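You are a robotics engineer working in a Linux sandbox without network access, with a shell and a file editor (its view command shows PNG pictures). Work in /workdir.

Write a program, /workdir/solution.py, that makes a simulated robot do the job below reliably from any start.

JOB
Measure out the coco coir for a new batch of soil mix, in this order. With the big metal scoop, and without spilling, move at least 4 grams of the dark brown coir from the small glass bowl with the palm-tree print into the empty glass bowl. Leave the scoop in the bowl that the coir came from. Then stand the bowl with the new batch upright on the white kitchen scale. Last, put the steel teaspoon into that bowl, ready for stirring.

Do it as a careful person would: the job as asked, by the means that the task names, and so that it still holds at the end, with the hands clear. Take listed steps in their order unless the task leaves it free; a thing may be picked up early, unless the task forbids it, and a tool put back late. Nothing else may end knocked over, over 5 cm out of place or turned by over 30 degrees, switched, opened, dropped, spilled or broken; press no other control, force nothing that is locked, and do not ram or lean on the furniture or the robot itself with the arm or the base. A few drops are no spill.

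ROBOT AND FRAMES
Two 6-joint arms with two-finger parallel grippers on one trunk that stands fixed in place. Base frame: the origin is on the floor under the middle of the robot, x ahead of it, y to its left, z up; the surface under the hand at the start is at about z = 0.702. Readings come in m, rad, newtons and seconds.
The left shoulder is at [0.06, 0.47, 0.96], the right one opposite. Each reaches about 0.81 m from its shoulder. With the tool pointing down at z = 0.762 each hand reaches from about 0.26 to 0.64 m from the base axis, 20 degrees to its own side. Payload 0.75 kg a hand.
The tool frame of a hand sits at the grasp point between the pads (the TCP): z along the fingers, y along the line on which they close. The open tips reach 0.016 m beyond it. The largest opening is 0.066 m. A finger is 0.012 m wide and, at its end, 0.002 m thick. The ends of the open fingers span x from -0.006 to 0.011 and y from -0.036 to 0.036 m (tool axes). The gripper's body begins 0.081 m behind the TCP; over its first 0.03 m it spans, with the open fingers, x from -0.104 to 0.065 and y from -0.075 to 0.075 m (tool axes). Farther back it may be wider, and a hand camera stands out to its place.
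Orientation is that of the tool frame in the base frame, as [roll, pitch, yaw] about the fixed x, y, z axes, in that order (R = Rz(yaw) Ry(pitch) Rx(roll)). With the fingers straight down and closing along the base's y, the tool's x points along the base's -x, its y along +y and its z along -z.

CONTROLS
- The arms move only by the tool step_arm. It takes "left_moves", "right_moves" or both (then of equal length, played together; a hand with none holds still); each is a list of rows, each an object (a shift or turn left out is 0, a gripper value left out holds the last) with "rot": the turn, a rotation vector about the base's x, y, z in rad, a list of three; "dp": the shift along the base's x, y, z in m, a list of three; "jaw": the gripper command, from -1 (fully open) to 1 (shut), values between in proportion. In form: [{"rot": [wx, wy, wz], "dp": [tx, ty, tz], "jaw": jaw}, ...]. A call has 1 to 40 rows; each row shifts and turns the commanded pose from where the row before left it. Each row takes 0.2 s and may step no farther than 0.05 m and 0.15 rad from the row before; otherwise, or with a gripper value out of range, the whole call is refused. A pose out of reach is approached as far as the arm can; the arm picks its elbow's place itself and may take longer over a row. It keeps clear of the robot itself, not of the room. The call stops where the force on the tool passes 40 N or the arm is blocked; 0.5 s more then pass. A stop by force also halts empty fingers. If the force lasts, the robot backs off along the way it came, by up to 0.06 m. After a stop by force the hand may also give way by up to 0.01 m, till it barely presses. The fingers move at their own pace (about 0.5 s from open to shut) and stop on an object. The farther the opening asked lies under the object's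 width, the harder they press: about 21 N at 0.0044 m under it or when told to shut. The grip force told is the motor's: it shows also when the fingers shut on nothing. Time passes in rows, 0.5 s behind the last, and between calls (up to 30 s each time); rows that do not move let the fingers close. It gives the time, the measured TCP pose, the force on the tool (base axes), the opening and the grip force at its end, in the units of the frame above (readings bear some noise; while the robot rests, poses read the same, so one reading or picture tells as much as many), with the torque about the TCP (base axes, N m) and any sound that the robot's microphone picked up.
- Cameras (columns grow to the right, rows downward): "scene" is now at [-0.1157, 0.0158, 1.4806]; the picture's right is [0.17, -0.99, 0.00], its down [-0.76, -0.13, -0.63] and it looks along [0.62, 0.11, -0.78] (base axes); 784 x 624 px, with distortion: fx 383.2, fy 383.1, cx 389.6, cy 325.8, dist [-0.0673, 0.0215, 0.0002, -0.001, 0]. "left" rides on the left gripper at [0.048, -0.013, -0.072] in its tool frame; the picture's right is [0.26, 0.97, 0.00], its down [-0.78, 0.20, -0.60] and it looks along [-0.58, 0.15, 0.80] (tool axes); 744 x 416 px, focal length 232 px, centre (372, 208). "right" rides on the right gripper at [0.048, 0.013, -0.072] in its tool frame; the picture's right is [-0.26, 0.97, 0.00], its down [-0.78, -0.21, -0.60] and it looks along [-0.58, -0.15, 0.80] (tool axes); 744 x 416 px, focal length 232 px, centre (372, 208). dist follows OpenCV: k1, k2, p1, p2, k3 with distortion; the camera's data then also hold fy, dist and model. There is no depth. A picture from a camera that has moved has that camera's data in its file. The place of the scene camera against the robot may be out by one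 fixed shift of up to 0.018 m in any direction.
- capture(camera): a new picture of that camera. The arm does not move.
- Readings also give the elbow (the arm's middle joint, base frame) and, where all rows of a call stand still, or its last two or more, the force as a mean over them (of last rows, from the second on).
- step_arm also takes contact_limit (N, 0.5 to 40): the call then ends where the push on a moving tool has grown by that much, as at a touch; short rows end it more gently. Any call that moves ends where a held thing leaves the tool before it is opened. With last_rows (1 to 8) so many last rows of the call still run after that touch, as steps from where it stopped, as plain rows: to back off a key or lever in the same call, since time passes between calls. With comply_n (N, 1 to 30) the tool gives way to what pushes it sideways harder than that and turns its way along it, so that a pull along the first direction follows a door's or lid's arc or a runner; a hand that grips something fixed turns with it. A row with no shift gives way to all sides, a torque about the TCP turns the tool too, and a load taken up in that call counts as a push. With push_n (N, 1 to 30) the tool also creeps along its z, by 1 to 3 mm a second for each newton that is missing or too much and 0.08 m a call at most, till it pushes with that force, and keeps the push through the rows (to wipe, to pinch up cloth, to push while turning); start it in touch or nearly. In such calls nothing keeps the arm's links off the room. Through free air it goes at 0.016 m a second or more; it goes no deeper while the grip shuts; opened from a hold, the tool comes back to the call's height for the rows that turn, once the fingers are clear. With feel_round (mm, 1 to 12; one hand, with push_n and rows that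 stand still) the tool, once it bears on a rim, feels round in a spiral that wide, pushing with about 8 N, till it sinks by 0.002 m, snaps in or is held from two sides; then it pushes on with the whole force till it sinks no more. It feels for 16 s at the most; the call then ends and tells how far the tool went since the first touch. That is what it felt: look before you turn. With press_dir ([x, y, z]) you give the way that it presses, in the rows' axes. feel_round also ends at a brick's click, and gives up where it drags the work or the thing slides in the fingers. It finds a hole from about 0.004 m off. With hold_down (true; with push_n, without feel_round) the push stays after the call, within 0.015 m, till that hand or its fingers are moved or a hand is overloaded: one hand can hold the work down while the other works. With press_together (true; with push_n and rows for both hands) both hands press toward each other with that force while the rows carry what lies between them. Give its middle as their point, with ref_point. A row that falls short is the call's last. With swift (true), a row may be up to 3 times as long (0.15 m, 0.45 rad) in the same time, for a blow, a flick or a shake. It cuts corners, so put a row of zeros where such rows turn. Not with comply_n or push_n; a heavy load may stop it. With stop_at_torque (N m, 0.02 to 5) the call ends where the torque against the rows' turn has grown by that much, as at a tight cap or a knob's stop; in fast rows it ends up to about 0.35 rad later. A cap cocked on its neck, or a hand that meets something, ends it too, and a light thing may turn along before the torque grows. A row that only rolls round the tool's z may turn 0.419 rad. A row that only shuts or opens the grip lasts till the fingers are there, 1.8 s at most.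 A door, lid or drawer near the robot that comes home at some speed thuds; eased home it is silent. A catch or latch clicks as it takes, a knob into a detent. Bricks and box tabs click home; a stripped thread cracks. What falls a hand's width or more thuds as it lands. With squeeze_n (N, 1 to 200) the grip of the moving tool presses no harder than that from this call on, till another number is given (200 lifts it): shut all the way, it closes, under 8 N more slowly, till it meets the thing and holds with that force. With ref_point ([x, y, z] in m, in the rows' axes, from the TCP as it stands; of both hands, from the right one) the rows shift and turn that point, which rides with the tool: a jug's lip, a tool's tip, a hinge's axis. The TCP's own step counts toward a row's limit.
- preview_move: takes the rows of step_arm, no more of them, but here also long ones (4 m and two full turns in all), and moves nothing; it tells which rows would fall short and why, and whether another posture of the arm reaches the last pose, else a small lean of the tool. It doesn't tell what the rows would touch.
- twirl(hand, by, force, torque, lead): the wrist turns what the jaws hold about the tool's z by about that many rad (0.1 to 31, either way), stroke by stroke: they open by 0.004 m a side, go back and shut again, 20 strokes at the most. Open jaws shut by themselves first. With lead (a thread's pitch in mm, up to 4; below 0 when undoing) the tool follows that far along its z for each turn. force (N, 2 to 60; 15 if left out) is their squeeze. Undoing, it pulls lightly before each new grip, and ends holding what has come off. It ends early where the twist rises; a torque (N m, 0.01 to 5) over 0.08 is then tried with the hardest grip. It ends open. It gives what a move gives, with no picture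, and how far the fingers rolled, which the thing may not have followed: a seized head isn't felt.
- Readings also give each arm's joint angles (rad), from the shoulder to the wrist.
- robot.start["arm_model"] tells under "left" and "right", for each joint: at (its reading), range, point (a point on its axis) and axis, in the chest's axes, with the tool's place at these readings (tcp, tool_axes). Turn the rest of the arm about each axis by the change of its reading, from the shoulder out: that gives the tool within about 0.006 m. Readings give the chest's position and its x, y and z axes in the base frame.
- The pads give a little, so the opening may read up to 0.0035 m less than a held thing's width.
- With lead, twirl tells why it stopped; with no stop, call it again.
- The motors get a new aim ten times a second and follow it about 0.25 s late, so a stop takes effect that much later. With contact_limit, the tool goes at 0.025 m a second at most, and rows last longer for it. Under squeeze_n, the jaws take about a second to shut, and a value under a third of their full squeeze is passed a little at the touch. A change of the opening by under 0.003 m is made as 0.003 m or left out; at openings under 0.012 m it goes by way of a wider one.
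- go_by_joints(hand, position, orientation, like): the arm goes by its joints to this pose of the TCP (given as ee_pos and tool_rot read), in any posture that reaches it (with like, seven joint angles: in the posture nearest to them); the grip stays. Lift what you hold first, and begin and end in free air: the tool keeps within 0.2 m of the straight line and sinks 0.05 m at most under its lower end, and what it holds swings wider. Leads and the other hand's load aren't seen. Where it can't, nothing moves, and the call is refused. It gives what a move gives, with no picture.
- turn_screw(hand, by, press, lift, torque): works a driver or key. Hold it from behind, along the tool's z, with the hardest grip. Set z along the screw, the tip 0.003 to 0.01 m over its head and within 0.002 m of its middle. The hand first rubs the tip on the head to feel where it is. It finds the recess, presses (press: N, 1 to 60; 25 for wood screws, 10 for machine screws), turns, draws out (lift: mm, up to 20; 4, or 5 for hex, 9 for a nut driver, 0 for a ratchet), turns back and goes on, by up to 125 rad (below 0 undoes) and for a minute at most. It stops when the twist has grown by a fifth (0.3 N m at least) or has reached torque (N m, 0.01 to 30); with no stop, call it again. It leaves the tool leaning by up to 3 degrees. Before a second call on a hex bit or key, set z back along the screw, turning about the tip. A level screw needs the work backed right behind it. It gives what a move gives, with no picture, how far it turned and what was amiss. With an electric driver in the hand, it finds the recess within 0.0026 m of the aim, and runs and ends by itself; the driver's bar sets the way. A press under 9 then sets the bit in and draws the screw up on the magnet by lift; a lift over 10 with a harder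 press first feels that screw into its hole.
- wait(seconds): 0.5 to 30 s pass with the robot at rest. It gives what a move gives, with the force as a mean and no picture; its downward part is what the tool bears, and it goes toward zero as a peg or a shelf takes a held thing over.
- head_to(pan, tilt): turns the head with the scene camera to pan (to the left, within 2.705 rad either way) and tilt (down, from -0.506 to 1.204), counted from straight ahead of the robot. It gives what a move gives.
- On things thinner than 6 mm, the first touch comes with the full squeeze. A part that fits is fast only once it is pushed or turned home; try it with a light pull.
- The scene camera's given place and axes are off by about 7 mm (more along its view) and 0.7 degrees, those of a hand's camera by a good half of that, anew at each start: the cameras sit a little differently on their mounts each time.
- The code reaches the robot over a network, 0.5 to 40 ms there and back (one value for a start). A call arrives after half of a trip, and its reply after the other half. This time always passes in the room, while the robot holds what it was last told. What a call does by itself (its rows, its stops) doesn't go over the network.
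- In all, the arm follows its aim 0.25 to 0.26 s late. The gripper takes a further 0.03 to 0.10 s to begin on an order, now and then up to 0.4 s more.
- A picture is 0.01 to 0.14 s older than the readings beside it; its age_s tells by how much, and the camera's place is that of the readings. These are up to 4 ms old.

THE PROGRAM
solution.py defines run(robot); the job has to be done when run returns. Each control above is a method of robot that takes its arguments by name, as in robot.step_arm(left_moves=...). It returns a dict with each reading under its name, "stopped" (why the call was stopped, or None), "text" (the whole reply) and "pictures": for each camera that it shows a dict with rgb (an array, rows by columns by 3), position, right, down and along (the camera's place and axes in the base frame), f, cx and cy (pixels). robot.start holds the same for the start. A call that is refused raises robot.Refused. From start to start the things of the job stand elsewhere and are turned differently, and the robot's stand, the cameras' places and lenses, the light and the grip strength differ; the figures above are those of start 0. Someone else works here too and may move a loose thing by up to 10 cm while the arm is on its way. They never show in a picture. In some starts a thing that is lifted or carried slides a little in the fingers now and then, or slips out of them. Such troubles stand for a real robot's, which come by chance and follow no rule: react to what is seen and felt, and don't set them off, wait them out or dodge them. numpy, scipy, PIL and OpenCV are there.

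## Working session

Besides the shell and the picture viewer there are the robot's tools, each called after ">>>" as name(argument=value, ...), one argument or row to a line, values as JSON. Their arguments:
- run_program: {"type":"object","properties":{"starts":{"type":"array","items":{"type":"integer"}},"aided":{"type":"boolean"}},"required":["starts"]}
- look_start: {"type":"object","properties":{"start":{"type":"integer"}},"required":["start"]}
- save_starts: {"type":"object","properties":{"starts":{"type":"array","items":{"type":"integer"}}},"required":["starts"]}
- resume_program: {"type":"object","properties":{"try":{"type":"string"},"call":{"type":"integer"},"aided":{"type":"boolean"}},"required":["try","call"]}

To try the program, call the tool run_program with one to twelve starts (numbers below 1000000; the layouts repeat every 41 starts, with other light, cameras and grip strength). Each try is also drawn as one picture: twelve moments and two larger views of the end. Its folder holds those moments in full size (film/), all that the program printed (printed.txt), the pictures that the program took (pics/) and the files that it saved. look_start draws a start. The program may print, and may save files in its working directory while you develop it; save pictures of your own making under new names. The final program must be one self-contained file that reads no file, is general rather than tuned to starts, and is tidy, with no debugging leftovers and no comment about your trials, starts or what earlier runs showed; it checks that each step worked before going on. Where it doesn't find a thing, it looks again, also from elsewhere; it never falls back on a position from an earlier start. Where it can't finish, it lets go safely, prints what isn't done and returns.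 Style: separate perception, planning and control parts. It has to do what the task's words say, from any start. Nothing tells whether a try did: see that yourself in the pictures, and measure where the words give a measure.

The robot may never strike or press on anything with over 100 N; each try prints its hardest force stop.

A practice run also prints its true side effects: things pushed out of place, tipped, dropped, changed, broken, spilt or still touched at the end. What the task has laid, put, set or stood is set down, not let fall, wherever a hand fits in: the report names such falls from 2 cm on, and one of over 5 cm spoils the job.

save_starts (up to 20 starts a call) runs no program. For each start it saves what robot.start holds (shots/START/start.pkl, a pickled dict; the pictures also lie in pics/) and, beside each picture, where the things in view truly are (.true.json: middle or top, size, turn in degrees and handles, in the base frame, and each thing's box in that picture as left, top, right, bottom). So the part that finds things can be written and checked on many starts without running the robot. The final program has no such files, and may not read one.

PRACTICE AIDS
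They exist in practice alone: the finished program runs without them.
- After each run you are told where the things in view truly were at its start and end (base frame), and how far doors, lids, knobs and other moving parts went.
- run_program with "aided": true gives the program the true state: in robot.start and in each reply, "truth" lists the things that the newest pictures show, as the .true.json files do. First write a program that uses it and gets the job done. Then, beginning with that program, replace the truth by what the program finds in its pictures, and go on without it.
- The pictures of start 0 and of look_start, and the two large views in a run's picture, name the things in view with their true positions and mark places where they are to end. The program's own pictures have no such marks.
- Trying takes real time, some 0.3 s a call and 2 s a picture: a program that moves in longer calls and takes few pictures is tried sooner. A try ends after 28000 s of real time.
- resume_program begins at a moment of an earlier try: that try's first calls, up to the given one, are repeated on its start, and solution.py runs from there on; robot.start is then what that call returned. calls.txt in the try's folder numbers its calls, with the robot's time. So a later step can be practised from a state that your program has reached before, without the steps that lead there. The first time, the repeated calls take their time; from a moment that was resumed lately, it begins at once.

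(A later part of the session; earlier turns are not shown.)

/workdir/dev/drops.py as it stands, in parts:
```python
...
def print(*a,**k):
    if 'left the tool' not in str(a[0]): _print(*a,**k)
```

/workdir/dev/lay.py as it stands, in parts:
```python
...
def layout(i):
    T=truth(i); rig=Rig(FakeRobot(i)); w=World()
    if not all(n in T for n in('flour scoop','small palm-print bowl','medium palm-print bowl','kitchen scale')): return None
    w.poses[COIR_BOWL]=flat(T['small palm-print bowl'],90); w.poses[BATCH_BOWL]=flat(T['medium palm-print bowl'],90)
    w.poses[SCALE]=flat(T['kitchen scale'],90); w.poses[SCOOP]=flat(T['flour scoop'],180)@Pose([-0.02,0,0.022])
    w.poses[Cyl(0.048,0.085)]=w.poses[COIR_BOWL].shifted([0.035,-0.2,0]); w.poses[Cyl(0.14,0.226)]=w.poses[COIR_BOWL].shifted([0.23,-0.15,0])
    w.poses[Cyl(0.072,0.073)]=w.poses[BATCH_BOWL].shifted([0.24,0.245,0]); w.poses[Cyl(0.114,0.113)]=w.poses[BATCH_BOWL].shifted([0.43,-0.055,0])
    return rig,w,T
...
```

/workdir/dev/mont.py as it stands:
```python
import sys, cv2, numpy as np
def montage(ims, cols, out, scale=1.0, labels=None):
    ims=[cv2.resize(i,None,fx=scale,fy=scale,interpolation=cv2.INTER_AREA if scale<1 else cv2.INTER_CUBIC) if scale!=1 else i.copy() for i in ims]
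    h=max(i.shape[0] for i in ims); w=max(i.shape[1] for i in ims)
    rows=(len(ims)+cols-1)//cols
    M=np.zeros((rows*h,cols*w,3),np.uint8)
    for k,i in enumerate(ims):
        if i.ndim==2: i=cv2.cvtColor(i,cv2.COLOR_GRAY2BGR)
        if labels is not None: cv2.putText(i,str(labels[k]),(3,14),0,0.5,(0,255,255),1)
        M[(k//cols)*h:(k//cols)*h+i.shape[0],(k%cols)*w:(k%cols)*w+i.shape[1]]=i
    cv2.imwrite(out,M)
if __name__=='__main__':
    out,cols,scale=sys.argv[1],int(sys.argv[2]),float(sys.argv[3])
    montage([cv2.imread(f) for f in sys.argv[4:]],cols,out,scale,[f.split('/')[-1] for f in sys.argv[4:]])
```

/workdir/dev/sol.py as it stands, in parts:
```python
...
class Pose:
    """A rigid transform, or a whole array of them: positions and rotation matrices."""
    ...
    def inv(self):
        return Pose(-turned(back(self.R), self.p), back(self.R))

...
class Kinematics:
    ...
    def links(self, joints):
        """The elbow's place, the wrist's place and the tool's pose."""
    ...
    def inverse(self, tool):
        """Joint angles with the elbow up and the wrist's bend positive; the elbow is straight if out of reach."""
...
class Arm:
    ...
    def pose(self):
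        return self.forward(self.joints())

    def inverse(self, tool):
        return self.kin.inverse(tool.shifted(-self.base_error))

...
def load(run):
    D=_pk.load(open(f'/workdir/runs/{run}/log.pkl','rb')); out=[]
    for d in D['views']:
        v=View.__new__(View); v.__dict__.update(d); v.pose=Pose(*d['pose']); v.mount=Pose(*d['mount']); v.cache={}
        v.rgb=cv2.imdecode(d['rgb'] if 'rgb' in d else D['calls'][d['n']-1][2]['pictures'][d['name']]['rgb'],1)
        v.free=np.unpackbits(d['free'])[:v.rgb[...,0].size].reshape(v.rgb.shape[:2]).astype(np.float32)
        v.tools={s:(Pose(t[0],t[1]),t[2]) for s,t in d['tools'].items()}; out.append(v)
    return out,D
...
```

>>> run_program(
  starts=[464,465,466,467,468,469,470,471,472,473,474,475],
)

```text
start 464: the program ran to its end; ended at 713 s after 351 calls; force stops 0; side effects: none; picture: runs/061_start464/film.png
truly, at the start (base frame, m): flour scoop middle [0.31, -0.22, 0.723], turned 90.0 degrees; small palm-print bowl middle [0.437, -0.21, 0.738], turned 86.0 degrees; medium palm-print bowl middle [0.37, 0.0, 0.742], turned -90.0 degrees; kitchen scale pan top [0.338, 0.19, 0.72], turned -90.0 degrees; teaspoon middle [0.542, 0.059, 0.709], turned -26.0 degrees; kitchen scale tare button middle [0.234, 0.135, 0.721], slid to -0.0 (shut 0.0, open 0.002); kitchen scale middle [0.32, 0.19, 0.711], turned -90.0 degrees; small nursery pot middle [0.495, -0.37, 0.744], turned -90.0 degrees; potted climbing plant middle [0.69, -0.32, 0.815], turned -90.0 degrees; small flamingo bowl middle [0.61, 0.245, 0.738], turned -35.0 degrees; plain glass tumbler middle [0.515, 0.375, 0.745], turned -20.0 degrees
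truly, at the end (base frame, m): flour scoop middle [0.4, -0.171, 0.79], turned 135.0 degrees; small palm-print bowl middle [0.437, -0.21, 0.738], turned 86.0 degrees; medium palm-print bowl middle [0.339, 0.188, 0.76], turned -92.0 degrees; kitchen scale pan top [0.338, 0.19, 0.72], turned -90.0 degrees; teaspoon middle [0.33, 0.195, 0.759], turned -49.0 degrees; small nursery pot middle [0.495, -0.37, 0.744], turned -90.0 degrees; wooden spoon middle [0.25, -0.65, 0.71], turned -90.0 degrees; plain glass tumbler middle [0.515, 0.375, 0.745], turned -20.0 degrees; measuring jug middle [0.5, -0.8, 0.774], turned -70.0 degrees
truly, parts that move: kitchen scale tare button slides from 0 (shut) to 2 (open) mm: -0 at the start, -0 to -0 on the way, -0 at the end

start 465: the program ran to its end; ended at 1115 s after 551 calls; force stops 0; side effects: none; picture: runs/061_start465/film.png
truly, at the start (base frame, m): flour scoop middle [0.255, -0.361, 0.723], turned 133.0 degrees; small palm-print bowl middle [0.46, -0.22, 0.738], turned -90.0 degrees; medium palm-print bowl middle [0.37, -0.05, 0.742], turned -90.0 degrees; kitchen scale pan top [0.338, 0.14, 0.72], turned -90.0 degrees; teaspoon middle [0.552, -0.054, 0.709], turned -150.0 degrees; kitchen scale middle [0.32, 0.14, 0.711], turned -90.0 degrees; kitchen scale tare button middle [0.234, 0.085, 0.721], slid to -0.0 (shut 0.0, open 0.002); small nursery pot middle [0.495, -0.42, 0.744], turned -90.0 degrees; potted climbing plant middle [0.69, -0.37, 0.815], turned -90.0 degrees; small flamingo bowl middle [0.61, 0.195, 0.738], turned -35.0 degrees; plain glass tumbler middle [0.515, 0.325, 0.745], turned -20.0 degrees
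truly, at the end (base frame, m): flour scoop middle [0.429, -0.261, 0.788], turned -122.0 degrees; small palm-print bowl middle [0.46, -0.22, 0.738], turned -90.0 degrees; medium palm-print bowl middle [0.339, 0.139, 0.76], turned -94.0 degrees; kitchen scale pan top [0.338, 0.14, 0.72], turned -90.0 degrees; teaspoon middle [0.334, 0.155, 0.759], turned -42.0 degrees; small nursery pot middle [0.495, -0.42, 0.744], turned -90.0 degrees; plain glass tumbler middle [0.515, 0.325, 0.745], turned -20.0 degrees; wooden spoon middle [0.25, -0.7, 0.71], turned -90.0 degrees
truly, parts that move: kitchen scale tare button slides from 0 (shut) to 2 (open) mm: -0 at the start, -0 to -0 on the way, -0 at the end
Setback: the scoop isn't where it was.

start 466: the program ran to its end; ended at 755 s after 390 calls; force stops 0; side effects: none; picture: runs/061_start466/film.png
truly, at the start (base frame, m): flour scoop middle [0.274, -0.17, 0.723], turned -75.0 degrees; small palm-print bowl middle [0.51, -0.02, 0.738], turned -90.0 degrees; medium palm-print bowl middle [0.42, 0.15, 0.742], turned -90.0 degrees; kitchen scale pan top [0.388, 0.34, 0.72], turned -90.0 degrees; teaspoon middle [0.638, 0.153, 0.709], turned 103.0 degrees; kitchen scale tare button middle [0.284, 0.285, 0.721], slid to -0.0 (shut 0.0, open 0.002); small nursery pot middle [0.545, -0.22, 0.744], turned -90.0 degrees; kitchen scale middle [0.37, 0.34, 0.711], turned -90.0 degrees; potted climbing plant middle [0.74, -0.17, 0.815], turned -90.0 degrees
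truly, at the end (base frame, m): flour scoop middle [0.463, 0.005, 0.791], turned 151.0 degrees; small palm-print bowl middle [0.51, -0.02, 0.738], turned -90.0 degrees; medium palm-print bowl middle [0.387, 0.34, 0.76], turned -96.0 degrees; kitchen scale pan top [0.388, 0.34, 0.72], turned -90.0 degrees; teaspoon middle [0.371, 0.34, 0.759], turned 21.0 degrees; wooden spoon middle [0.3, -0.5, 0.71], turned -90.0 degrees; kitchen scale middle [0.37, 0.34, 0.711], turned -90.0 degrees; measuring jug middle [0.55, -0.65, 0.774], turned -70.0 degrees; plain glass tumbler middle [0.565, 0.525, 0.745], turned -20.0 degrees; kitchen scale tare button middle [0.284, 0.285, 0.721], slid to -0.0 (shut 0.0, open 0.002)
truly, parts that move: kitchen scale tare button slides from 0 (shut) to 2 (open) mm: -0 at the start, -0 to -0 on the way, -0 at the end
Setback: the scoop isn't where it was.

start 467: the program ran to its end; ended at 587 s after 302 calls; force stops 0; side effects: none; picture: runs/061_start467/film.png
truly, at the start (base frame, m): flour scoop middle [0.25, -0.205, 0.723], turned -160.0 degrees; small palm-print bowl middle [0.46, -0.17, 0.738], turned -90.0 degrees; medium palm-print bowl middle [0.37, 0.0, 0.742], turned -90.0 degrees; kitchen scale pan top [0.338, 0.19, 0.72], turned -90.0 degrees; teaspoon middle [0.579, 0.058, 0.709], turned -86.0 degrees; kitchen scale middle [0.32, 0.19, 0.711], turned -90.0 degrees; kitchen scale tare button middle [0.234, 0.135, 0.721], slid to -0.0 (shut 0.0, open 0.002); plain glass tumbler middle [0.515, 0.375, 0.745], turned -20.0 degrees; small flamingo bowl middle [0.61, 0.245, 0.738], turned -35.0 degrees; small nursery pot middle [0.495, -0.37, 0.744], turned -90.0 degrees
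truly, at the end (base frame, m): flour scoop middle [0.445, -0.218, 0.788], turned -105.0 degrees; small palm-print bowl middle [0.46, -0.17, 0.738], turned -90.0 degrees; medium palm-print bowl middle [0.339, 0.189, 0.76], turned -94.0 degrees; kitchen scale pan top [0.338, 0.19, 0.72], turned -90.0 degrees; teaspoon middle [0.325, 0.193, 0.759], turned -28.0 degrees; small nursery pot middle [0.495, -0.37, 0.744], turned -90.0 degrees; wooden spoon middle [0.25, -0.65, 0.71], turned -90.0 degrees; plain glass tumbler middle [0.515, 0.375, 0.745], turned -20.0 degrees; measuring jug middle [0.5, -0.8, 0.774], turned -70.0 degrees
truly, parts that move: kitchen scale tare button slides from 0 (shut) to 2 (open) mm: -0 at the start, -0 to -0 on the way, -0 at the end

start 468: the program ran to its end; ended at 800 s after 389 calls; force stops 0; side effects: none; picture: runs/061_start468/film.png
truly, at the start (base frame, m): flour scoop middle [0.295, -0.2, 0.723], turned 81.0 degrees; small palm-print bowl middle [0.478, -0.158, 0.738], turned 9.0 degrees; medium palm-print bowl middle [0.42, 0.05, 0.742], turned -90.0 degrees; kitchen scale pan top [0.388, 0.24, 0.72], turned -90.0 degrees; teaspoon middle [0.606, 0.16, 0.709], turned -176.0 degrees; kitchen scale tare button middle [0.284, 0.185, 0.721], slid to -0.0 (shut 0.0, open 0.002); small nursery pot middle [0.545, -0.32, 0.744], turned -90.0 degrees; kitchen scale middle [0.37, 0.24, 0.711], turned -90.0 degrees; potted climbing plant middle [0.74, -0.27, 0.815], turned -90.0 degrees
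truly, at the end (base frame, m): flour scoop middle [0.434, -0.132, 0.788], turned 151.0 degrees; small palm-print bowl middle [0.478, -0.158, 0.738], turned 9.0 degrees; medium palm-print bowl middle [0.387, 0.241, 0.76], turned -94.0 degrees; kitchen scale pan top [0.388, 0.24, 0.72], turned -90.0 degrees; teaspoon middle [0.371, 0.24, 0.76], turned 30.0 degrees; wooden spoon middle [0.3, -0.6, 0.71], turned -90.0 degrees; plain glass tumbler middle [0.565, 0.425, 0.745], turned -20.0 degrees; measuring jug middle [0.55, -0.75, 0.774], turned -70.0 degrees; small nursery pot middle [0.545, -0.32, 0.744], turned -90.0 degrees
truly, parts that move: kitchen scale tare button slides from 0 (shut) to 2 (open) mm: -0 at the start, -0 to -0 on the way, -0 at the end; left table drawer slides from 0 (shut) to 300 (open) mm: 0 at the start, 0 to 0 on the way, 0 at the end

start 469: the program ran to its end; ended at 813 s after 414 calls; force stops 0; side effects: none; picture: runs/061_start469/film.png
truly, at the start (base frame, m): flour scoop middle [0.245, -0.155, 0.723], turned 17.0 degrees; small palm-print bowl middle [0.46, -0.07, 0.738], turned -90.0 degrees; medium palm-print bowl middle [0.37, 0.1, 0.742], turned -90.0 degrees; kitchen scale pan top [0.338, 0.29, 0.72], turned -90.0 degrees; teaspoon middle [0.583, 0.159, 0.709], turned 27.0 degrees; small nursery pot middle [0.495, -0.27, 0.744], turned -90.0 degrees; kitchen scale middle [0.32, 0.29, 0.711], turned -90.0 degrees; kitchen scale tare button middle [0.234, 0.235, 0.721], slid to -0.0 (shut 0.0, open 0.002); potted climbing plant middle [0.69, -0.22, 0.815], turned -90.0 degrees; plain glass tumbler middle [0.515, 0.475, 0.745], turned -20.0 degrees; small flamingo bowl middle [0.61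, 0.345, 0.738], turned -35.0 degrees
truly, at the end (base frame, m): flour scoop middle [0.419, -0.04, 0.789], turned 147.0 degrees; small palm-print bowl middle [0.46, -0.07, 0.738], turned -90.0 degrees; medium palm-print bowl middle [0.337, 0.29, 0.76], turned -93.0 degrees; kitchen scale pan top [0.338, 0.29, 0.72], turned -90.0 degrees; teaspoon middle [0.336, 0.305, 0.759], turned -64.0 degrees; wooden spoon middle [0.25, -0.55, 0.71], turned -90.0 degrees; plain glass tumbler middle [0.515, 0.475, 0.745], turned -20.0 degrees; measuring jug middle [0.5, -0.7, 0.774], turned -70.0 degrees; kitchen scale middle [0.32, 0.29, 0.711], turned -90.0 degrees; small nursery pot middle [0.495, -0.27, 0.744], turned -90.0 degrees
truly, parts that move: kitchen scale tare button slides from 0 (shut) to 2 (open) mm: -0 at the start, -0 to -0 on the way, -0 at the end; plant mister bottle trigger turns from 0 (shut) to 20 (open) degrees: -0 at the start, -0 to -0 on the way, -0 at the end
Setback: the scoop isn't where it was.
Setback: the teaspoon isn't where it was.

start 470: the program ran to its end; ended at 1030 s after 484 calls; force stops 0; side effects: none; picture: runs/061_start470/film.png
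truly, at the start (base frame, m): flour scoop middle [0.237, -0.232, 0.723], turned 45.0 degrees; small palm-print bowl middle [0.46, -0.17, 0.738], turned -90.0 degrees; medium palm-print bowl middle [0.37, 0.0, 0.742], turned -90.0 degrees; kitchen scale pan top [0.338, 0.19, 0.72], turned -90.0 degrees; teaspoon middle [0.566, 0.044, 0.709], turned 120.0 degrees; small nursery pot middle [0.495, -0.37, 0.744], turned -90.0 degrees; kitchen scale tare button middle [0.234, 0.135, 0.721], slid to -0.0 (shut 0.0, open 0.002); kitchen scale middle [0.32, 0.19, 0.711], turned -90.0 degrees; potted climbing plant middle [0.69, -0.32, 0.815], turned -90.0 degrees; small flamingo bowl middle [0.61, 0.245, 0.738], turned -35.0 degrees; plain glass tumbler middle [0.515, 0.375, 0.745], turned -20.0 degrees
truly, at the end (base frame, m): flour scoop middle [0.449, -0.216, 0.787], turned -103.0 degrees; small palm-print bowl middle [0.46, -0.17, 0.738], turned -90.0 degrees; medium palm-print bowl middle [0.337, 0.186, 0.76], turned -94.0 degrees; kitchen scale pan top [0.338, 0.19, 0.72], turned -90.0 degrees; teaspoon middle [0.322, 0.193, 0.759], turned 4.0 degrees; small nursery pot middle [0.495, -0.37, 0.744], turned -90.0 degrees; wooden spoon middle [0.25, -0.65, 0.71], turned -90.0 degrees; plain glass tumbler middle [0.515, 0.375, 0.745], turned -20.0 degrees; measuring jug middle [0.5, -0.8, 0.774], turned -70.0 degrees
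truly, parts that move: kitchen scale tare button slides from 0 (shut) to 2 (open) mm: -0 at the start, -0 to -0 on the way, -0 at the end
Setback: the teaspoon isn't where it was.
Setback: the teaspoon isn't where it was.

start 471: the program ran to its end; ended at 672 s after 342 calls; force stops 0; side effects: none; picture: runs/061_start471/film.png
truly, at the start (base frame, m): flour scoop middle [0.281, -0.253, 0.723], turned -136.0 degrees; small palm-print bowl middle [0.473, -0.173, 0.738], turned 177.0 degrees; medium palm-print bowl middle [0.42, 0.05, 0.742], turned -90.0 degrees; kitchen scale pan top [0.388, 0.24, 0.72], turned -90.0 degrees; teaspoon middle [0.53, 0.15, 0.709], turned -90.0 degrees; kitchen scale middle [0.37, 0.24, 0.711], turned -90.0 degrees; kitchen scale tare button middle [0.284, 0.185, 0.721], slid to -0.0 (shut 0.0, open 0.002); small flamingo bowl middle [0.66, 0.295, 0.738], turned -35.0 degrees; plain glass tumbler middle [0.565, 0.425, 0.745], turned -20.0 degrees; small nursery pot middle [0.545, -0.32, 0.744], turned -90.0 degrees
truly, at the end (base frame, m): flour scoop middle [0.434, -0.139, 0.79], turned 137.0 degrees; small palm-print bowl middle [0.473, -0.173, 0.738], turned 177.0 degrees; medium palm-print bowl middle [0.39, 0.236, 0.76], turned -92.0 degrees; kitchen scale pan top [0.388, 0.24, 0.72], turned -90.0 degrees; teaspoon middle [0.375, 0.23, 0.759], turned 50.0 degrees; wooden spoon middle [0.3, -0.6, 0.71], turned -90.0 degrees; plain glass tumbler middle [0.565, 0.425, 0.745], turned -20.0 degrees; small nursery pot middle [0.545, -0.32, 0.744], turned -90.0 degrees; measuring jug middle [0.55, -0.75, 0.774], turned -70.0 degrees; kitchen scale middle [0.37, 0.24, 0.711], turned -90.0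 degrees
truly, parts that move: kitchen scale tare button slides from 0 (shut) to 2 (open) mm: -0 at the start, -0 to -0 on the way, -0 at the end
Setback: the teaspoon isn't in the fingers.

start 472: the program ran to its end; ended at 751 s after 377 calls; force stops 2, the hardest at 40 N; side effects: none; picture: runs/061_start472/film.png
truly, at the start (base frame, m): flour scoop middle [0.25, -0.157, 0.723], turned -4.0 degrees; small palm-print bowl middle [0.46, -0.07, 0.738], turned -90.0 degrees; medium palm-print bowl middle [0.37, 0.1, 0.742], turned -90.0 degrees; kitchen scale pan top [0.338, 0.29, 0.72], turned -90.0 degrees; teaspoon middle [0.581, 0.134, 0.709], turned 22.0 degrees; kitchen scale middle [0.32, 0.29, 0.711], turned -90.0 degrees; kitchen scale tare button middle [0.234, 0.235, 0.721], slid to -0.0 (shut 0.0, open 0.002); small nursery pot middle [0.495, -0.27, 0.744], turned -90.0 degrees; small flamingo bowl middle [0.61, 0.345, 0.738], turned -35.0 degrees; plain glass tumbler middle [0.515, 0.475, 0.745], turned -20.0 degrees; potted climbing plant middle [0.69, -0.22, 0.815], turned -90.0 degrees
truly, at the end (base frame, m): flour scoop middle [0.419, -0.102, 0.788], turned -134.0 degrees; small palm-print bowl middle [0.46, -0.07, 0.738], turned -90.0 degrees; medium palm-print bowl middle [0.336, 0.291, 0.76], turned -115.0 degrees; kitchen scale pan top [0.338, 0.29, 0.72], turned -90.0 degrees; teaspoon middle [0.306, 0.288, 0.77], turned 19.0 degrees; wooden spoon middle [0.25, -0.55, 0.71], turned -90.0 degrees; plain glass tumbler middle [0.515, 0.475, 0.745], turned -20.0 degrees; measuring jug middle [0.5, -0.7, 0.774], turned -70.0 degrees; kitchen scale middle [0.32, 0.29, 0.711], turned -90.0 degrees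; small nursery pot middle [0.495, -0.27, 0.744], turned -90.0 degrees
truly, parts that move: kitchen scale tare button slides from 0 (shut) to 2 (open) mm: -0 at the start, -0 to -0 on the way, -0 at the end
Setback: the right arm stopped: stopped in row 12 (right hand): the force on the tool passed its limit at 40 N (the readings are from after the stop); the commanded pose is now the measured one.
Setback: the right arm stopped: stopped in row 12 (right hand): the force on the tool passed its limit at 40 N (the readings are from after the stop); the commanded pose is now the measured one.
Setback: the teaspoon isn't where it was.

start 473: the program ran to its end; ended at 731 s after 371 calls; force stops 0; side effects: none; picture: runs/061_start473/film.png
truly, at the start (base frame, m): flour scoop middle [0.309, -0.176, 0.723], turned 78.0 degrees; small palm-print bowl middle [0.51, -0.02, 0.738], turned -90.0 degrees; medium palm-print bowl middle [0.42, 0.15, 0.742], turned -90.0 degrees; kitchen scale pan top [0.388, 0.34, 0.72], turned -90.0 degrees; teaspoon middle [0.622, 0.16, 0.709], turned 56.0 degrees; kitchen scale tare button middle [0.284, 0.285, 0.721], slid to -0.0 (shut 0.0, open 0.002); kitchen scale middle [0.37, 0.34, 0.711], turned -90.0 degrees; small nursery pot middle [0.545, -0.22, 0.744], turned -90.0 degrees; small flamingo bowl middle [0.66, 0.395, 0.738], turned -35.0 degrees; potted climbing plant middle [0.74, -0.17, 0.815], turned -90.0 degrees
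truly, at the end (base frame, m): flour scoop middle [0.466, 0.005, 0.789], turned 150.0 degrees; small palm-print bowl middle [0.51, -0.02, 0.738], turned -90.0 degrees; medium palm-print bowl middle [0.387, 0.34, 0.76], turned -96.0 degrees; kitchen scale pan top [0.388, 0.34, 0.72], turned -90.0 degrees; teaspoon middle [0.381, 0.349, 0.759], turned -50.0 degrees; wooden spoon middle [0.3, -0.5, 0.71], turned -90.0 degrees; measuring jug middle [0.55, -0.65, 0.774], turned -70.0 degrees; kitchen scale middle [0.37, 0.34, 0.711], turned -90.0 degrees; plain glass tumbler middle [0.565, 0.525, 0.745], turned -20.0 degrees; kitchen scale tare button middle [0.284, 0.285, 0.721], slid to -0.0 (shut 0.0, open 0.002)
truly, parts that move: kitchen scale tare button slides from 0 (shut) to 2 (open) mm: -0 at the start, -0 to -0 on the way, -0 at the end; plant mister bottle trigger turns from 0 (shut) to 20 (open) degrees: -0 at the start, -0 to -0 on the way, -0 at the end
Setback: the teaspoon isn't in the fingers.

start 474: the program ran to its end; ended at 742 s after 388 calls; force stops 0; side effects: none; picture: runs/061_start474/film.png
truly, at the start (base frame, m): flour scoop middle [0.26, -0.18, 0.723], turned 67.0 degrees; small palm-print bowl middle [0.46, -0.07, 0.738], turned -90.0 degrees; medium palm-print bowl middle [0.37, 0.1, 0.742], turned -90.0 degrees; kitchen scale pan top [0.338, 0.29, 0.72], turned -90.0 degrees; teaspoon middle [0.543, 0.098, 0.709], turned -45.0 degrees; kitchen scale middle [0.32, 0.29, 0.711], turned -90.0 degrees; kitchen scale tare button middle [0.234, 0.235, 0.721], slid to -0.0 (shut 0.0, open 0.002); small nursery pot middle [0.495, -0.27, 0.744], turned -90.0 degrees; small flamingo bowl middle [0.61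, 0.345, 0.738], turned -35.0 degrees; plain glass tumbler middle [0.515, 0.475, 0.745], turned -20.0 degrees; potted climbing plant middle [0.69, -0.22, 0.815], turned -90.0 degrees; paper cocktail parasol middle [0.821, 0.27, 0.83], turned -85.0 degrees
truly, at the end (base frame, m): flour scoop middle [0.416, -0.044, 0.79], turned 150.0 degrees; small palm-print bowl middle [0.46, -0.07, 0.738], turned -90.0 degrees; medium palm-print bowl middle [0.339, 0.289, 0.76], turned -92.0 degrees; kitchen scale pan top [0.338, 0.29, 0.72], turned -90.0 degrees; teaspoon middle [0.329, 0.295, 0.759], turned -22.0 degrees; wooden spoon middle [0.25, -0.55, 0.71], turned -90.0 degrees; plain glass tumbler middle [0.515, 0.475, 0.745], turned -20.0 degrees; measuring jug middle [0.5, -0.7, 0.774], turned -70.0 degrees; kitchen scale middle [0.32, 0.29, 0.711], turned -90.0 degrees; small nursery pot middle [0.495, -0.27, 0.744], turned -90.0 degrees; kitchen scale tare button middle [0.234, 0.235, 0.721], slid to -0.0 (shut 0.0, open 0.002)
truly, parts that move: kitchen scale tare button slides from 0 (shut) to 2 (open) mm: -0 at the start, -0 to -0 on the way, -0 at the end; plant mister bottle trigger turns from 0 (shut) to 20 (open) degrees: -0 at the start, -0 to -0 on the way, -0 at the end
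Setback: the scoop isn't where it was.

start 475: the program ran to its end; ended at 563 s after 284 calls; force stops 0; side effects: none; picture: runs/061_start475/film.png
truly, at the start (base frame, m): flour scoop middle [0.26, -0.163, 0.723], turned 77.0 degrees; small palm-print bowl middle [0.46, -0.12, 0.738], turned -90.0 degrees; medium palm-print bowl middle [0.321, 0.056, 0.742], turned 91.0 degrees; kitchen scale pan top [0.338, 0.24, 0.72], turned -90.0 degrees; teaspoon middle [0.555, 0.108, 0.709], turned -69.0 degrees; kitchen scale tare button middle [0.234, 0.185, 0.721], slid to -0.0 (shut 0.0, open 0.002); kitchen scale middle [0.32, 0.24, 0.711], turned -90.0 degrees; small flamingo bowl middle [0.61, 0.295, 0.738], turned -35.0 degrees; plain glass tumbler middle [0.515, 0.425, 0.745], turned -20.0 degrees
truly, at the end (base frame, m): flour scoop middle [0.45, -0.17, 0.789], turned -103.0 degrees; small palm-print bowl middle [0.46, -0.12, 0.738], turned -90.0 degrees; medium palm-print bowl middle [0.338, 0.241, 0.76], turned 85.0 degrees; kitchen scale pan top [0.338, 0.24, 0.72], turned -90.0 degrees; teaspoon middle [0.326, 0.238, 0.759], turned 17.0 degrees; wooden spoon middle [0.25, -0.6, 0.71], turned -90.0 degrees; plain glass tumbler middle [0.515, 0.425, 0.745], turned -20.0 degrees; measuring jug middle [0.5, -0.75, 0.774], turned -70.0 degrees; small nursery pot middle [0.495, -0.32, 0.744], turned -90.0 degrees; kitchen scale middle [0.32, 0.24, 0.711], turned -90.0 degrees
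truly, parts that move: kitchen scale tare button slides from 0 (shut) to 2 (open) mm: -0 at the start, -0 to -0 on the way, -0 at the end
```

```bash
cd /workdir && export OMP_NUM_THREADS=1 OPENBLAS_NUM_THREADS=1 && python3 dev/disp3.py 061 464:.338,.19 465:.338,.14 466:.388,.34 467:.338,.19 468:.388,.24 469:.338,.29 470:.338,.19 471:.388,.24 472:.338,.29 473:.388,.34 474:.338,.29 475:.338,.24; sed -n 55,135p runs/061_start472/calls.txt | cut -c1-70 | tr '\n' ';'
```

```text
55 115.6 s step_arm;56 116.7 s wait;57 116.7 s capture;58 121.7 s step_arm;59 122.7 s wait;60 122.8 s capture;61 122.8 s capture;62 128.0 s step_arm;63 137.0 s step_arm;64 137.9 s step_arm;65 138.9 s wait;66 139.0 s capture;67 139.1 s capture;68 140.6 s step_arm;69 141.7 s wait;70 143.2 s step_arm;71 144.3 s step_arm;72 145.3 s step_arm;73 146.4 s step_arm;74 150.6 s step_arm;75 155.3 s step_arm;76 156.3 s wait;77 156.3 s capture;78 165.2 s step_arm;79 166.3 s wait;80 166.3 s capture;81 170.7 s step_arm;82 171.7 s wait;83 171.8 s capture;84 171.8 s capture;85 182.0 s step_arm;86 184.1 s step_arm;87 187.6 s step_arm;88 188.7 s wait;89 188.7 s capture;90 191.3 s step_arm;91 192.3 s wait;92 192.4 s capture;93 195.9 s step_arm;94 197.0 s wait;95 197.0 s capture;96 197.1 s capture;97 200.4 s step_arm;98 204.1 s step_arm;99 205.1 s wait;100 205.2 s capture;101 209.1 s step_arm;102 210.2 s wait;103 210.2 s capture;104 214.7 s step_arm;105 215.7 s wait;106 215.8 s capture;107 215.8 s capture;108 217.3 s step_arm;109 218.3 s wait;110 223.5 s step_arm;111 232.0 s step_arm;112 234.2 s step_arm;113 237.9 s step_arm;114 238.9 s wait;115 239.0 s capture;116 242.5 s step_arm;117 243.6 s wait;118 243.6 s capture;119 246.6 s step_arm;120 247.6 s wait;121 247.6 s capture;122 247.7 s capture;123 255.7 s step_arm;124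 260.7 s step_arm;125 261.8 s wait;126 261.8 s capture;127 265.9 s step_arm;128 266.9 s wait;129 266.9 s capture;130 270.1 s step_arm;131 271.2 s wait;132 271.2 s capture;133 271.3 s capture;134 272.9 s step_arm;135 273.9 s wait;
```

View /workdir/view/a.png

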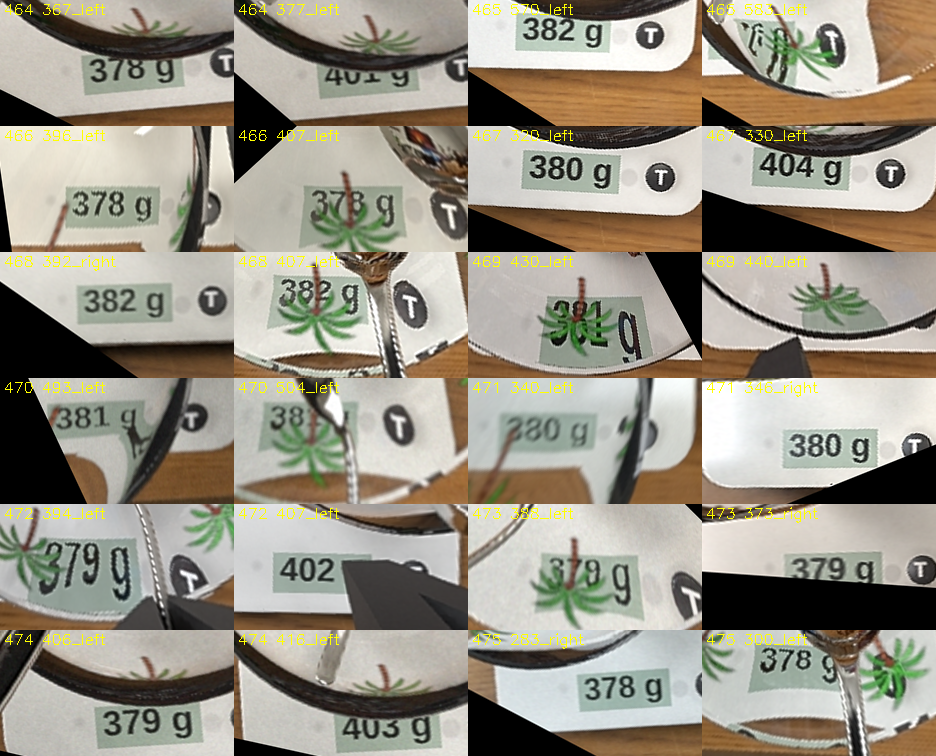

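View /workdir/runs/061_start472/film.png

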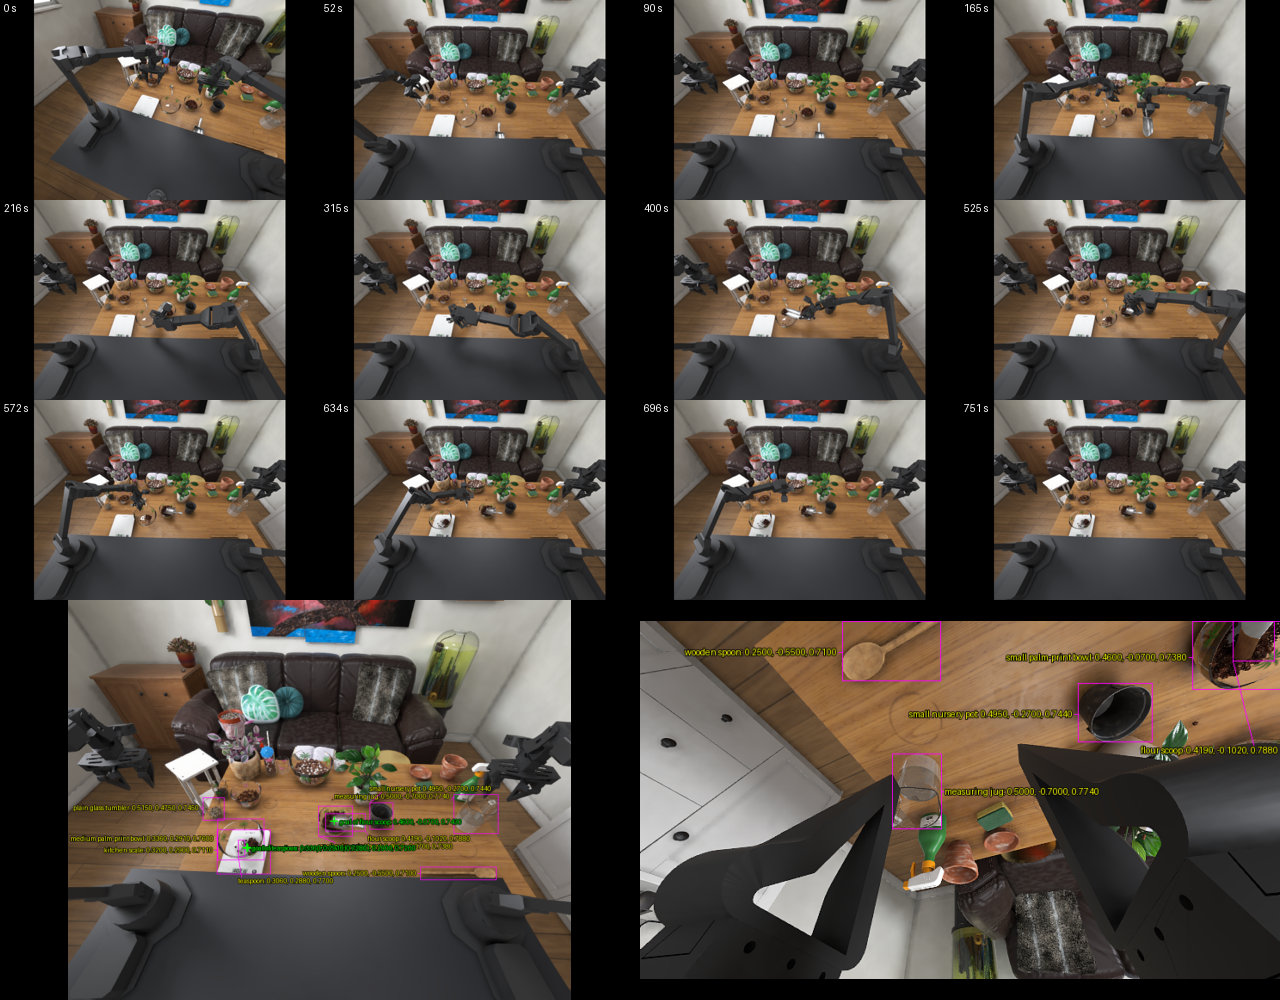

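```bash
cd /workdir && export OMP_NUM_THREADS=1 OPENBLAS_NUM_THREADS=1 && sed -n 108,290p runs/061_start472/calls.txt | awk '{printf "%s:%s:%s ",$1,$2,substr($4,1,1)}'; echo; cat dev/diffs.py | head -30; ls runs/061_start472/pics | grep png | tr '\n' ' ' | sed 's/.png//g' | cut -c200-1500
```

```text
108:217.3:s 109:218.3:w 110:223.5:s 111:232.0:s 112:234.2:s 113:237.9:s 114:238.9:w 115:239.0:c 116:242.5:s 117:243.6:w 118:243.6:c 119:246.6:s 120:247.6:w 121:247.6:c 122:247.7:c 123:255.7:s 124:260.7:s 125:261.8:w 126:261.8:c 127:265.9:s 128:266.9:w 129:266.9:c 130:270.1:s 131:271.2:w 132:271.2:c 133:271.3:c 134:272.9:s 135:273.9:w 136:276.8:s 137:277.9:s 138:279.0:w 139:284.2:s 140:285.2:w 141:285.3:c 142:289.0:s 143:290.0:w 144:290.0:c 145:294.5:s 146:295.5:w 147:295.6:c 148:295.6:c 149:299.2:s 150:304.2:s 151:305.2:w 152:305.3:c 153:308.6:s 154:309.6:w 155:309.7:c 156:314.6:s 157:315.7:w 158:315.7:c 159:315.8:c 160:325.2:s 161:327.5:s 162:331.2:s 163:332.3:w 164:332.3:c 165:335.9:s 166:336.9:w 167:336.9:c 168:340.9:s 169:342.0:w 170:342.0:c 171:342.1:c 172:343.8:s 173:344.9:w 174:350.0:s 175:358.6:s 176:360.7:s 177:364.4:s 178:365.5:w 179:365.5:c 180:368.7:s 181:369.7:w 182:369.8:c 183:372.8:s 184:373.8:w 185:373.8:c 186:373.9:c 187:383.5:s 188:392.2:s 189:399.7:s 190:403.4:s 191:404.5:w 192:404.5:c 193:408.3:s 194:409.3:w 195:409.4:c 196:412.4:s 197:413.4:w 198:413.4:c 199:413.5:c 200:415.1:s 201:416.1:w 202:424.6:s 203:428.6:s 204:430.1:w 205:437.3:s 206:441.0:s 207:442.1:w 208:442.1:c 209:445.9:s 210:446.9:w 211:446.9:c 212:449.9:s 213:451.0:w 214:451.0:c 215:451.1:c 216:458.1:s 217:461.5:s 218:462.5:w 219:462.6:c 220:462.6:c 221:464.6:s 222:465.7:w 223:465.7:c 224:470.0:s 225:471.1:w 226:471.1:c 227:476.1:s 228:477.1:w 229:477.2:c 230:477.2:c 231:479.2:s 232:483.3:s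 233:484.3:w 234:484.3:c 235:493.0:s 236:494.1:w 237:494.1:c 238:499.1:s 239:500.1:w 240:500.2:c 241:500.2:c 242:501.8:s 243:502.9:w 244:510.9:s 245:512.1:s 246:513.6:s 247:519.3:s 248:520.5:s 249:521.5:w 250:521.6:c 251:524.1:s 252:525.1:w 253:525.2:c 254:525.2:c 255:528.4:s 256:529.5:w 257:529.5:c 258:534.5:s 259:537.4:s 260:538.5:w 261:538.5:c 262:538.6:c 263:540.3:s 264:543.5:s 265:544.5:w 266:544.5:c 267:544.6:c 268:545.7:s 269:546.7:w 270:548.3:s 271:549.5:s 272:551.2:s 273:552.3:w 274:556.4:s 275:557.4:w 276:557.4:c 277:562.7:s 278:563.7:w 279:563.8:c 280:570.6:s 281:571.6:w 282:571.7:c 283:571.8:c 284:576.5:s 285:581.5:s 286:582.6:w 287:582.6:c 288:586.7:s 289:587.7:w 290:587.7:c 
import sys,cv2,glob,numpy as np; sys.path.insert(0,'/workdir/dev')
from mont import montage
ims=[];lab=[]
for d in sys.argv[1:]:
    a=sorted(glob.glob(d+'/pics/*scene.png'),key=lambda f:int(f.split('/')[-1].split('_')[0]))
    A=cv2.imread([f for f in a if int(f.split('/')[-1].split('_')[0])>30][0]); B=cv2.imread(a[-1])
    g=lambda x:cv2.cvtColor(x,cv2.COLOR_BGR2GRAY)
    ims.append(np.dstack([g(A),g(A),g(B)])[230:440,200:660]); lab.append(d.split('start')[1])
montage(ims,4,'/workdir/view/a.png',1,lab)
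t 075_right 076_scene 082_right 083_scene 095_left 099_left 102_right 103_scene 109_left 113_left 116_right 117_scene 121_left 125_left 128_right 129_scene 138_left 141_left 145_right 146_scene 151_left 154_left 157_right 158_scene 166_left 170_left 173_right 174_scene 178_left 181_left 185_right 186_scene 191_left 195_left 198_right 199_scene 208_left 211_left 214_right 215_scene 222_left 225_left 228_right 229_scene 239_left 242_left 245_right 246_scene 250_left 251_scene 254_left 257_left 260_right 261_scene 265_left 268_left 271_right 272_scene 281_right 284_right 285_scene 288_right 292_left 293_scene 297_left 298_scene 307_right 310_right 313_left 314_scene 318_right 321_right 324_left 325_scene 334_left 337_left 338_scene 341_left 344_left 345_scene 349_left 350_scene 356_left 359_left 360_scene 364_left 365_scene 373_right 377_right 382_left 383_scene 387_right 391_right 394_left 395_scene 404_left 407_left 408_scene 
```

```bash
cd /workdir && export OMP_NUM_THREADS=1 OPENBLAS_NUM_THREADS=1 && P=runs/061_start472/pics; python3 dev/mont.py view/a.png 3 0.7 $P/141_left.png $P/145_right.png $P/146_scene.png $P/151_left.png $P/154_left.png $P/158_scene.png $P/166_left.png $P/170_left.png $P/174_scene.png; cat > dev/z5.py <<'E'
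from lay import *
import glob
rig,w,T=layout(21); arm=rig.arms['right']
for f in sorted(glob.glob(sys.argv[1]+'/pics/*_right.json')):
    j=json.load(open(f))
    cam=Pose(j['position'],np.array([j['right'],j['down'],j['along']]).T)
    tool=cam@arm.camera.pose.inv(); q=arm.kin.inverse(tool); e,wr,_=arm.kin.links(q)
    print(f.split('/')[-1],q.round(2),'tcp',tool.p.round(3),'wrist',wr.round(3))
E
python3 dev/z5.py runs/061_start472 | sed -n 8,28p
```

```text
030_right.json [ 1.4   0.1   1.8  -0.69  1.6  -1.49] tcp [ 0.24  -0.179  1.01 ] wrist [ 0.123 -0.102  1.153]
034_right.json [ 0.9  -0.    1.61  0.    1.7   0.6 ] tcp [ 0.262 -0.213  1.054] wrist [ 0.282 -0.188  1.251]
071_right.json [0.82 0.4  1.72 0.28 1.39 0.21] tcp [ 0.266 -0.171  0.877] wrist [ 0.352 -0.158  1.057]
075_right.json [0.76 0.6  1.42 0.3  1.51 2.34] tcp [ 0.324 -0.14   0.869] wrist [ 0.415 -0.134  1.047]
082_right.json [ 0.79  0.68  1.61  0.24  1.19 -2.35] tcp [ 0.309 -0.157  0.775] wrist [ 0.386 -0.144  0.959]
102_right.json [ 0.66  0.5   1.63  0.22  1.35 -2.44] tcp [ 0.339 -0.198  0.85 ] wrist [ 0.415 -0.192  1.034]
116_right.json [ 1.22  0.74  1.43 -0.82  0.98  2.3 ] tcp [ 0.355 -0.021  0.818] wrist [ 0.232 -0.006  0.974]
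128_right.json [ 1.25  0.77  1.44 -0.99  1.03  2.46] tcp [ 0.362 -0.022  0.822] wrist [ 0.217 -0.002  0.958]
145_right.json [ 1.25  0.78  1.41 -0.98  1.07  2.48] tcp [ 0.361 -0.02   0.823] wrist [0.215 0.004 0.958]
157_right.json [ 1.39  1.02  0.81 -0.59  1.06  2.3 ] tcp [0.267 0.138 0.823] wrist [0.161 0.098 0.988]
173_right.json [ 1.3   1.01  0.72 -0.32  1.04  2.39] tcp [0.29  0.147 0.845] wrist [0.218 0.09  1.022]
185_right.json [ 1.31  0.98  0.64 -0.32  1.17  2.3 ] tcp [0.284 0.144 0.883] wrist [0.211 0.092 1.062]
198_right.json [ 1.28  0.81  1.43 -1.11  1.09  2.64] tcp [ 0.361 -0.022  0.815] wrist [0.203 0.002 0.934]
214_right.json [ 1.27  0.78  1.46 -1.12  1.05  2.65] tcp [ 0.363 -0.02   0.825] wrist [ 0.205 -0.003  0.947]
228_right.json [ 0.75  0.64  1.75  1.46  0.76 -1.52] tcp [ 0.348 -0.016  0.83 ] wrist [ 0.377 -0.176  0.946]
245_right.json [ 0.75  0.63  1.77  1.5   0.75 -1.57] tcp [ 0.348 -0.019  0.831] wrist [ 0.374 -0.18   0.945]
260_right.json [ 0.53  0.43  2.28  2.17  0.69 -2.07] tcp [ 0.381 -0.16   0.825] wrist [ 0.323 -0.316  0.935]
271_right.json [ 0.52  0.44  2.26  2.15  0.71 -2.06] tcp [ 0.385 -0.157  0.827] wrist [ 0.328 -0.316  0.934]
281_right.json [0.6  0.29 1.69 0.55 0.86 1.9 ] tcp [ 0.419 -0.129  0.941] wrist [ 0.406 -0.233  1.111]
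284_right.json [ 1.03  0.35  1.63 -0.28  0.9   2.17] tcp [ 0.349 -0.076  0.915] wrist [ 0.285 -0.099  1.102]
288_right.json [1.08 0.46 1.36 0.01 0.85 2.12] tcp [0.326 0.034 0.955] wrist [ 0.284 -0.049  1.132]
```

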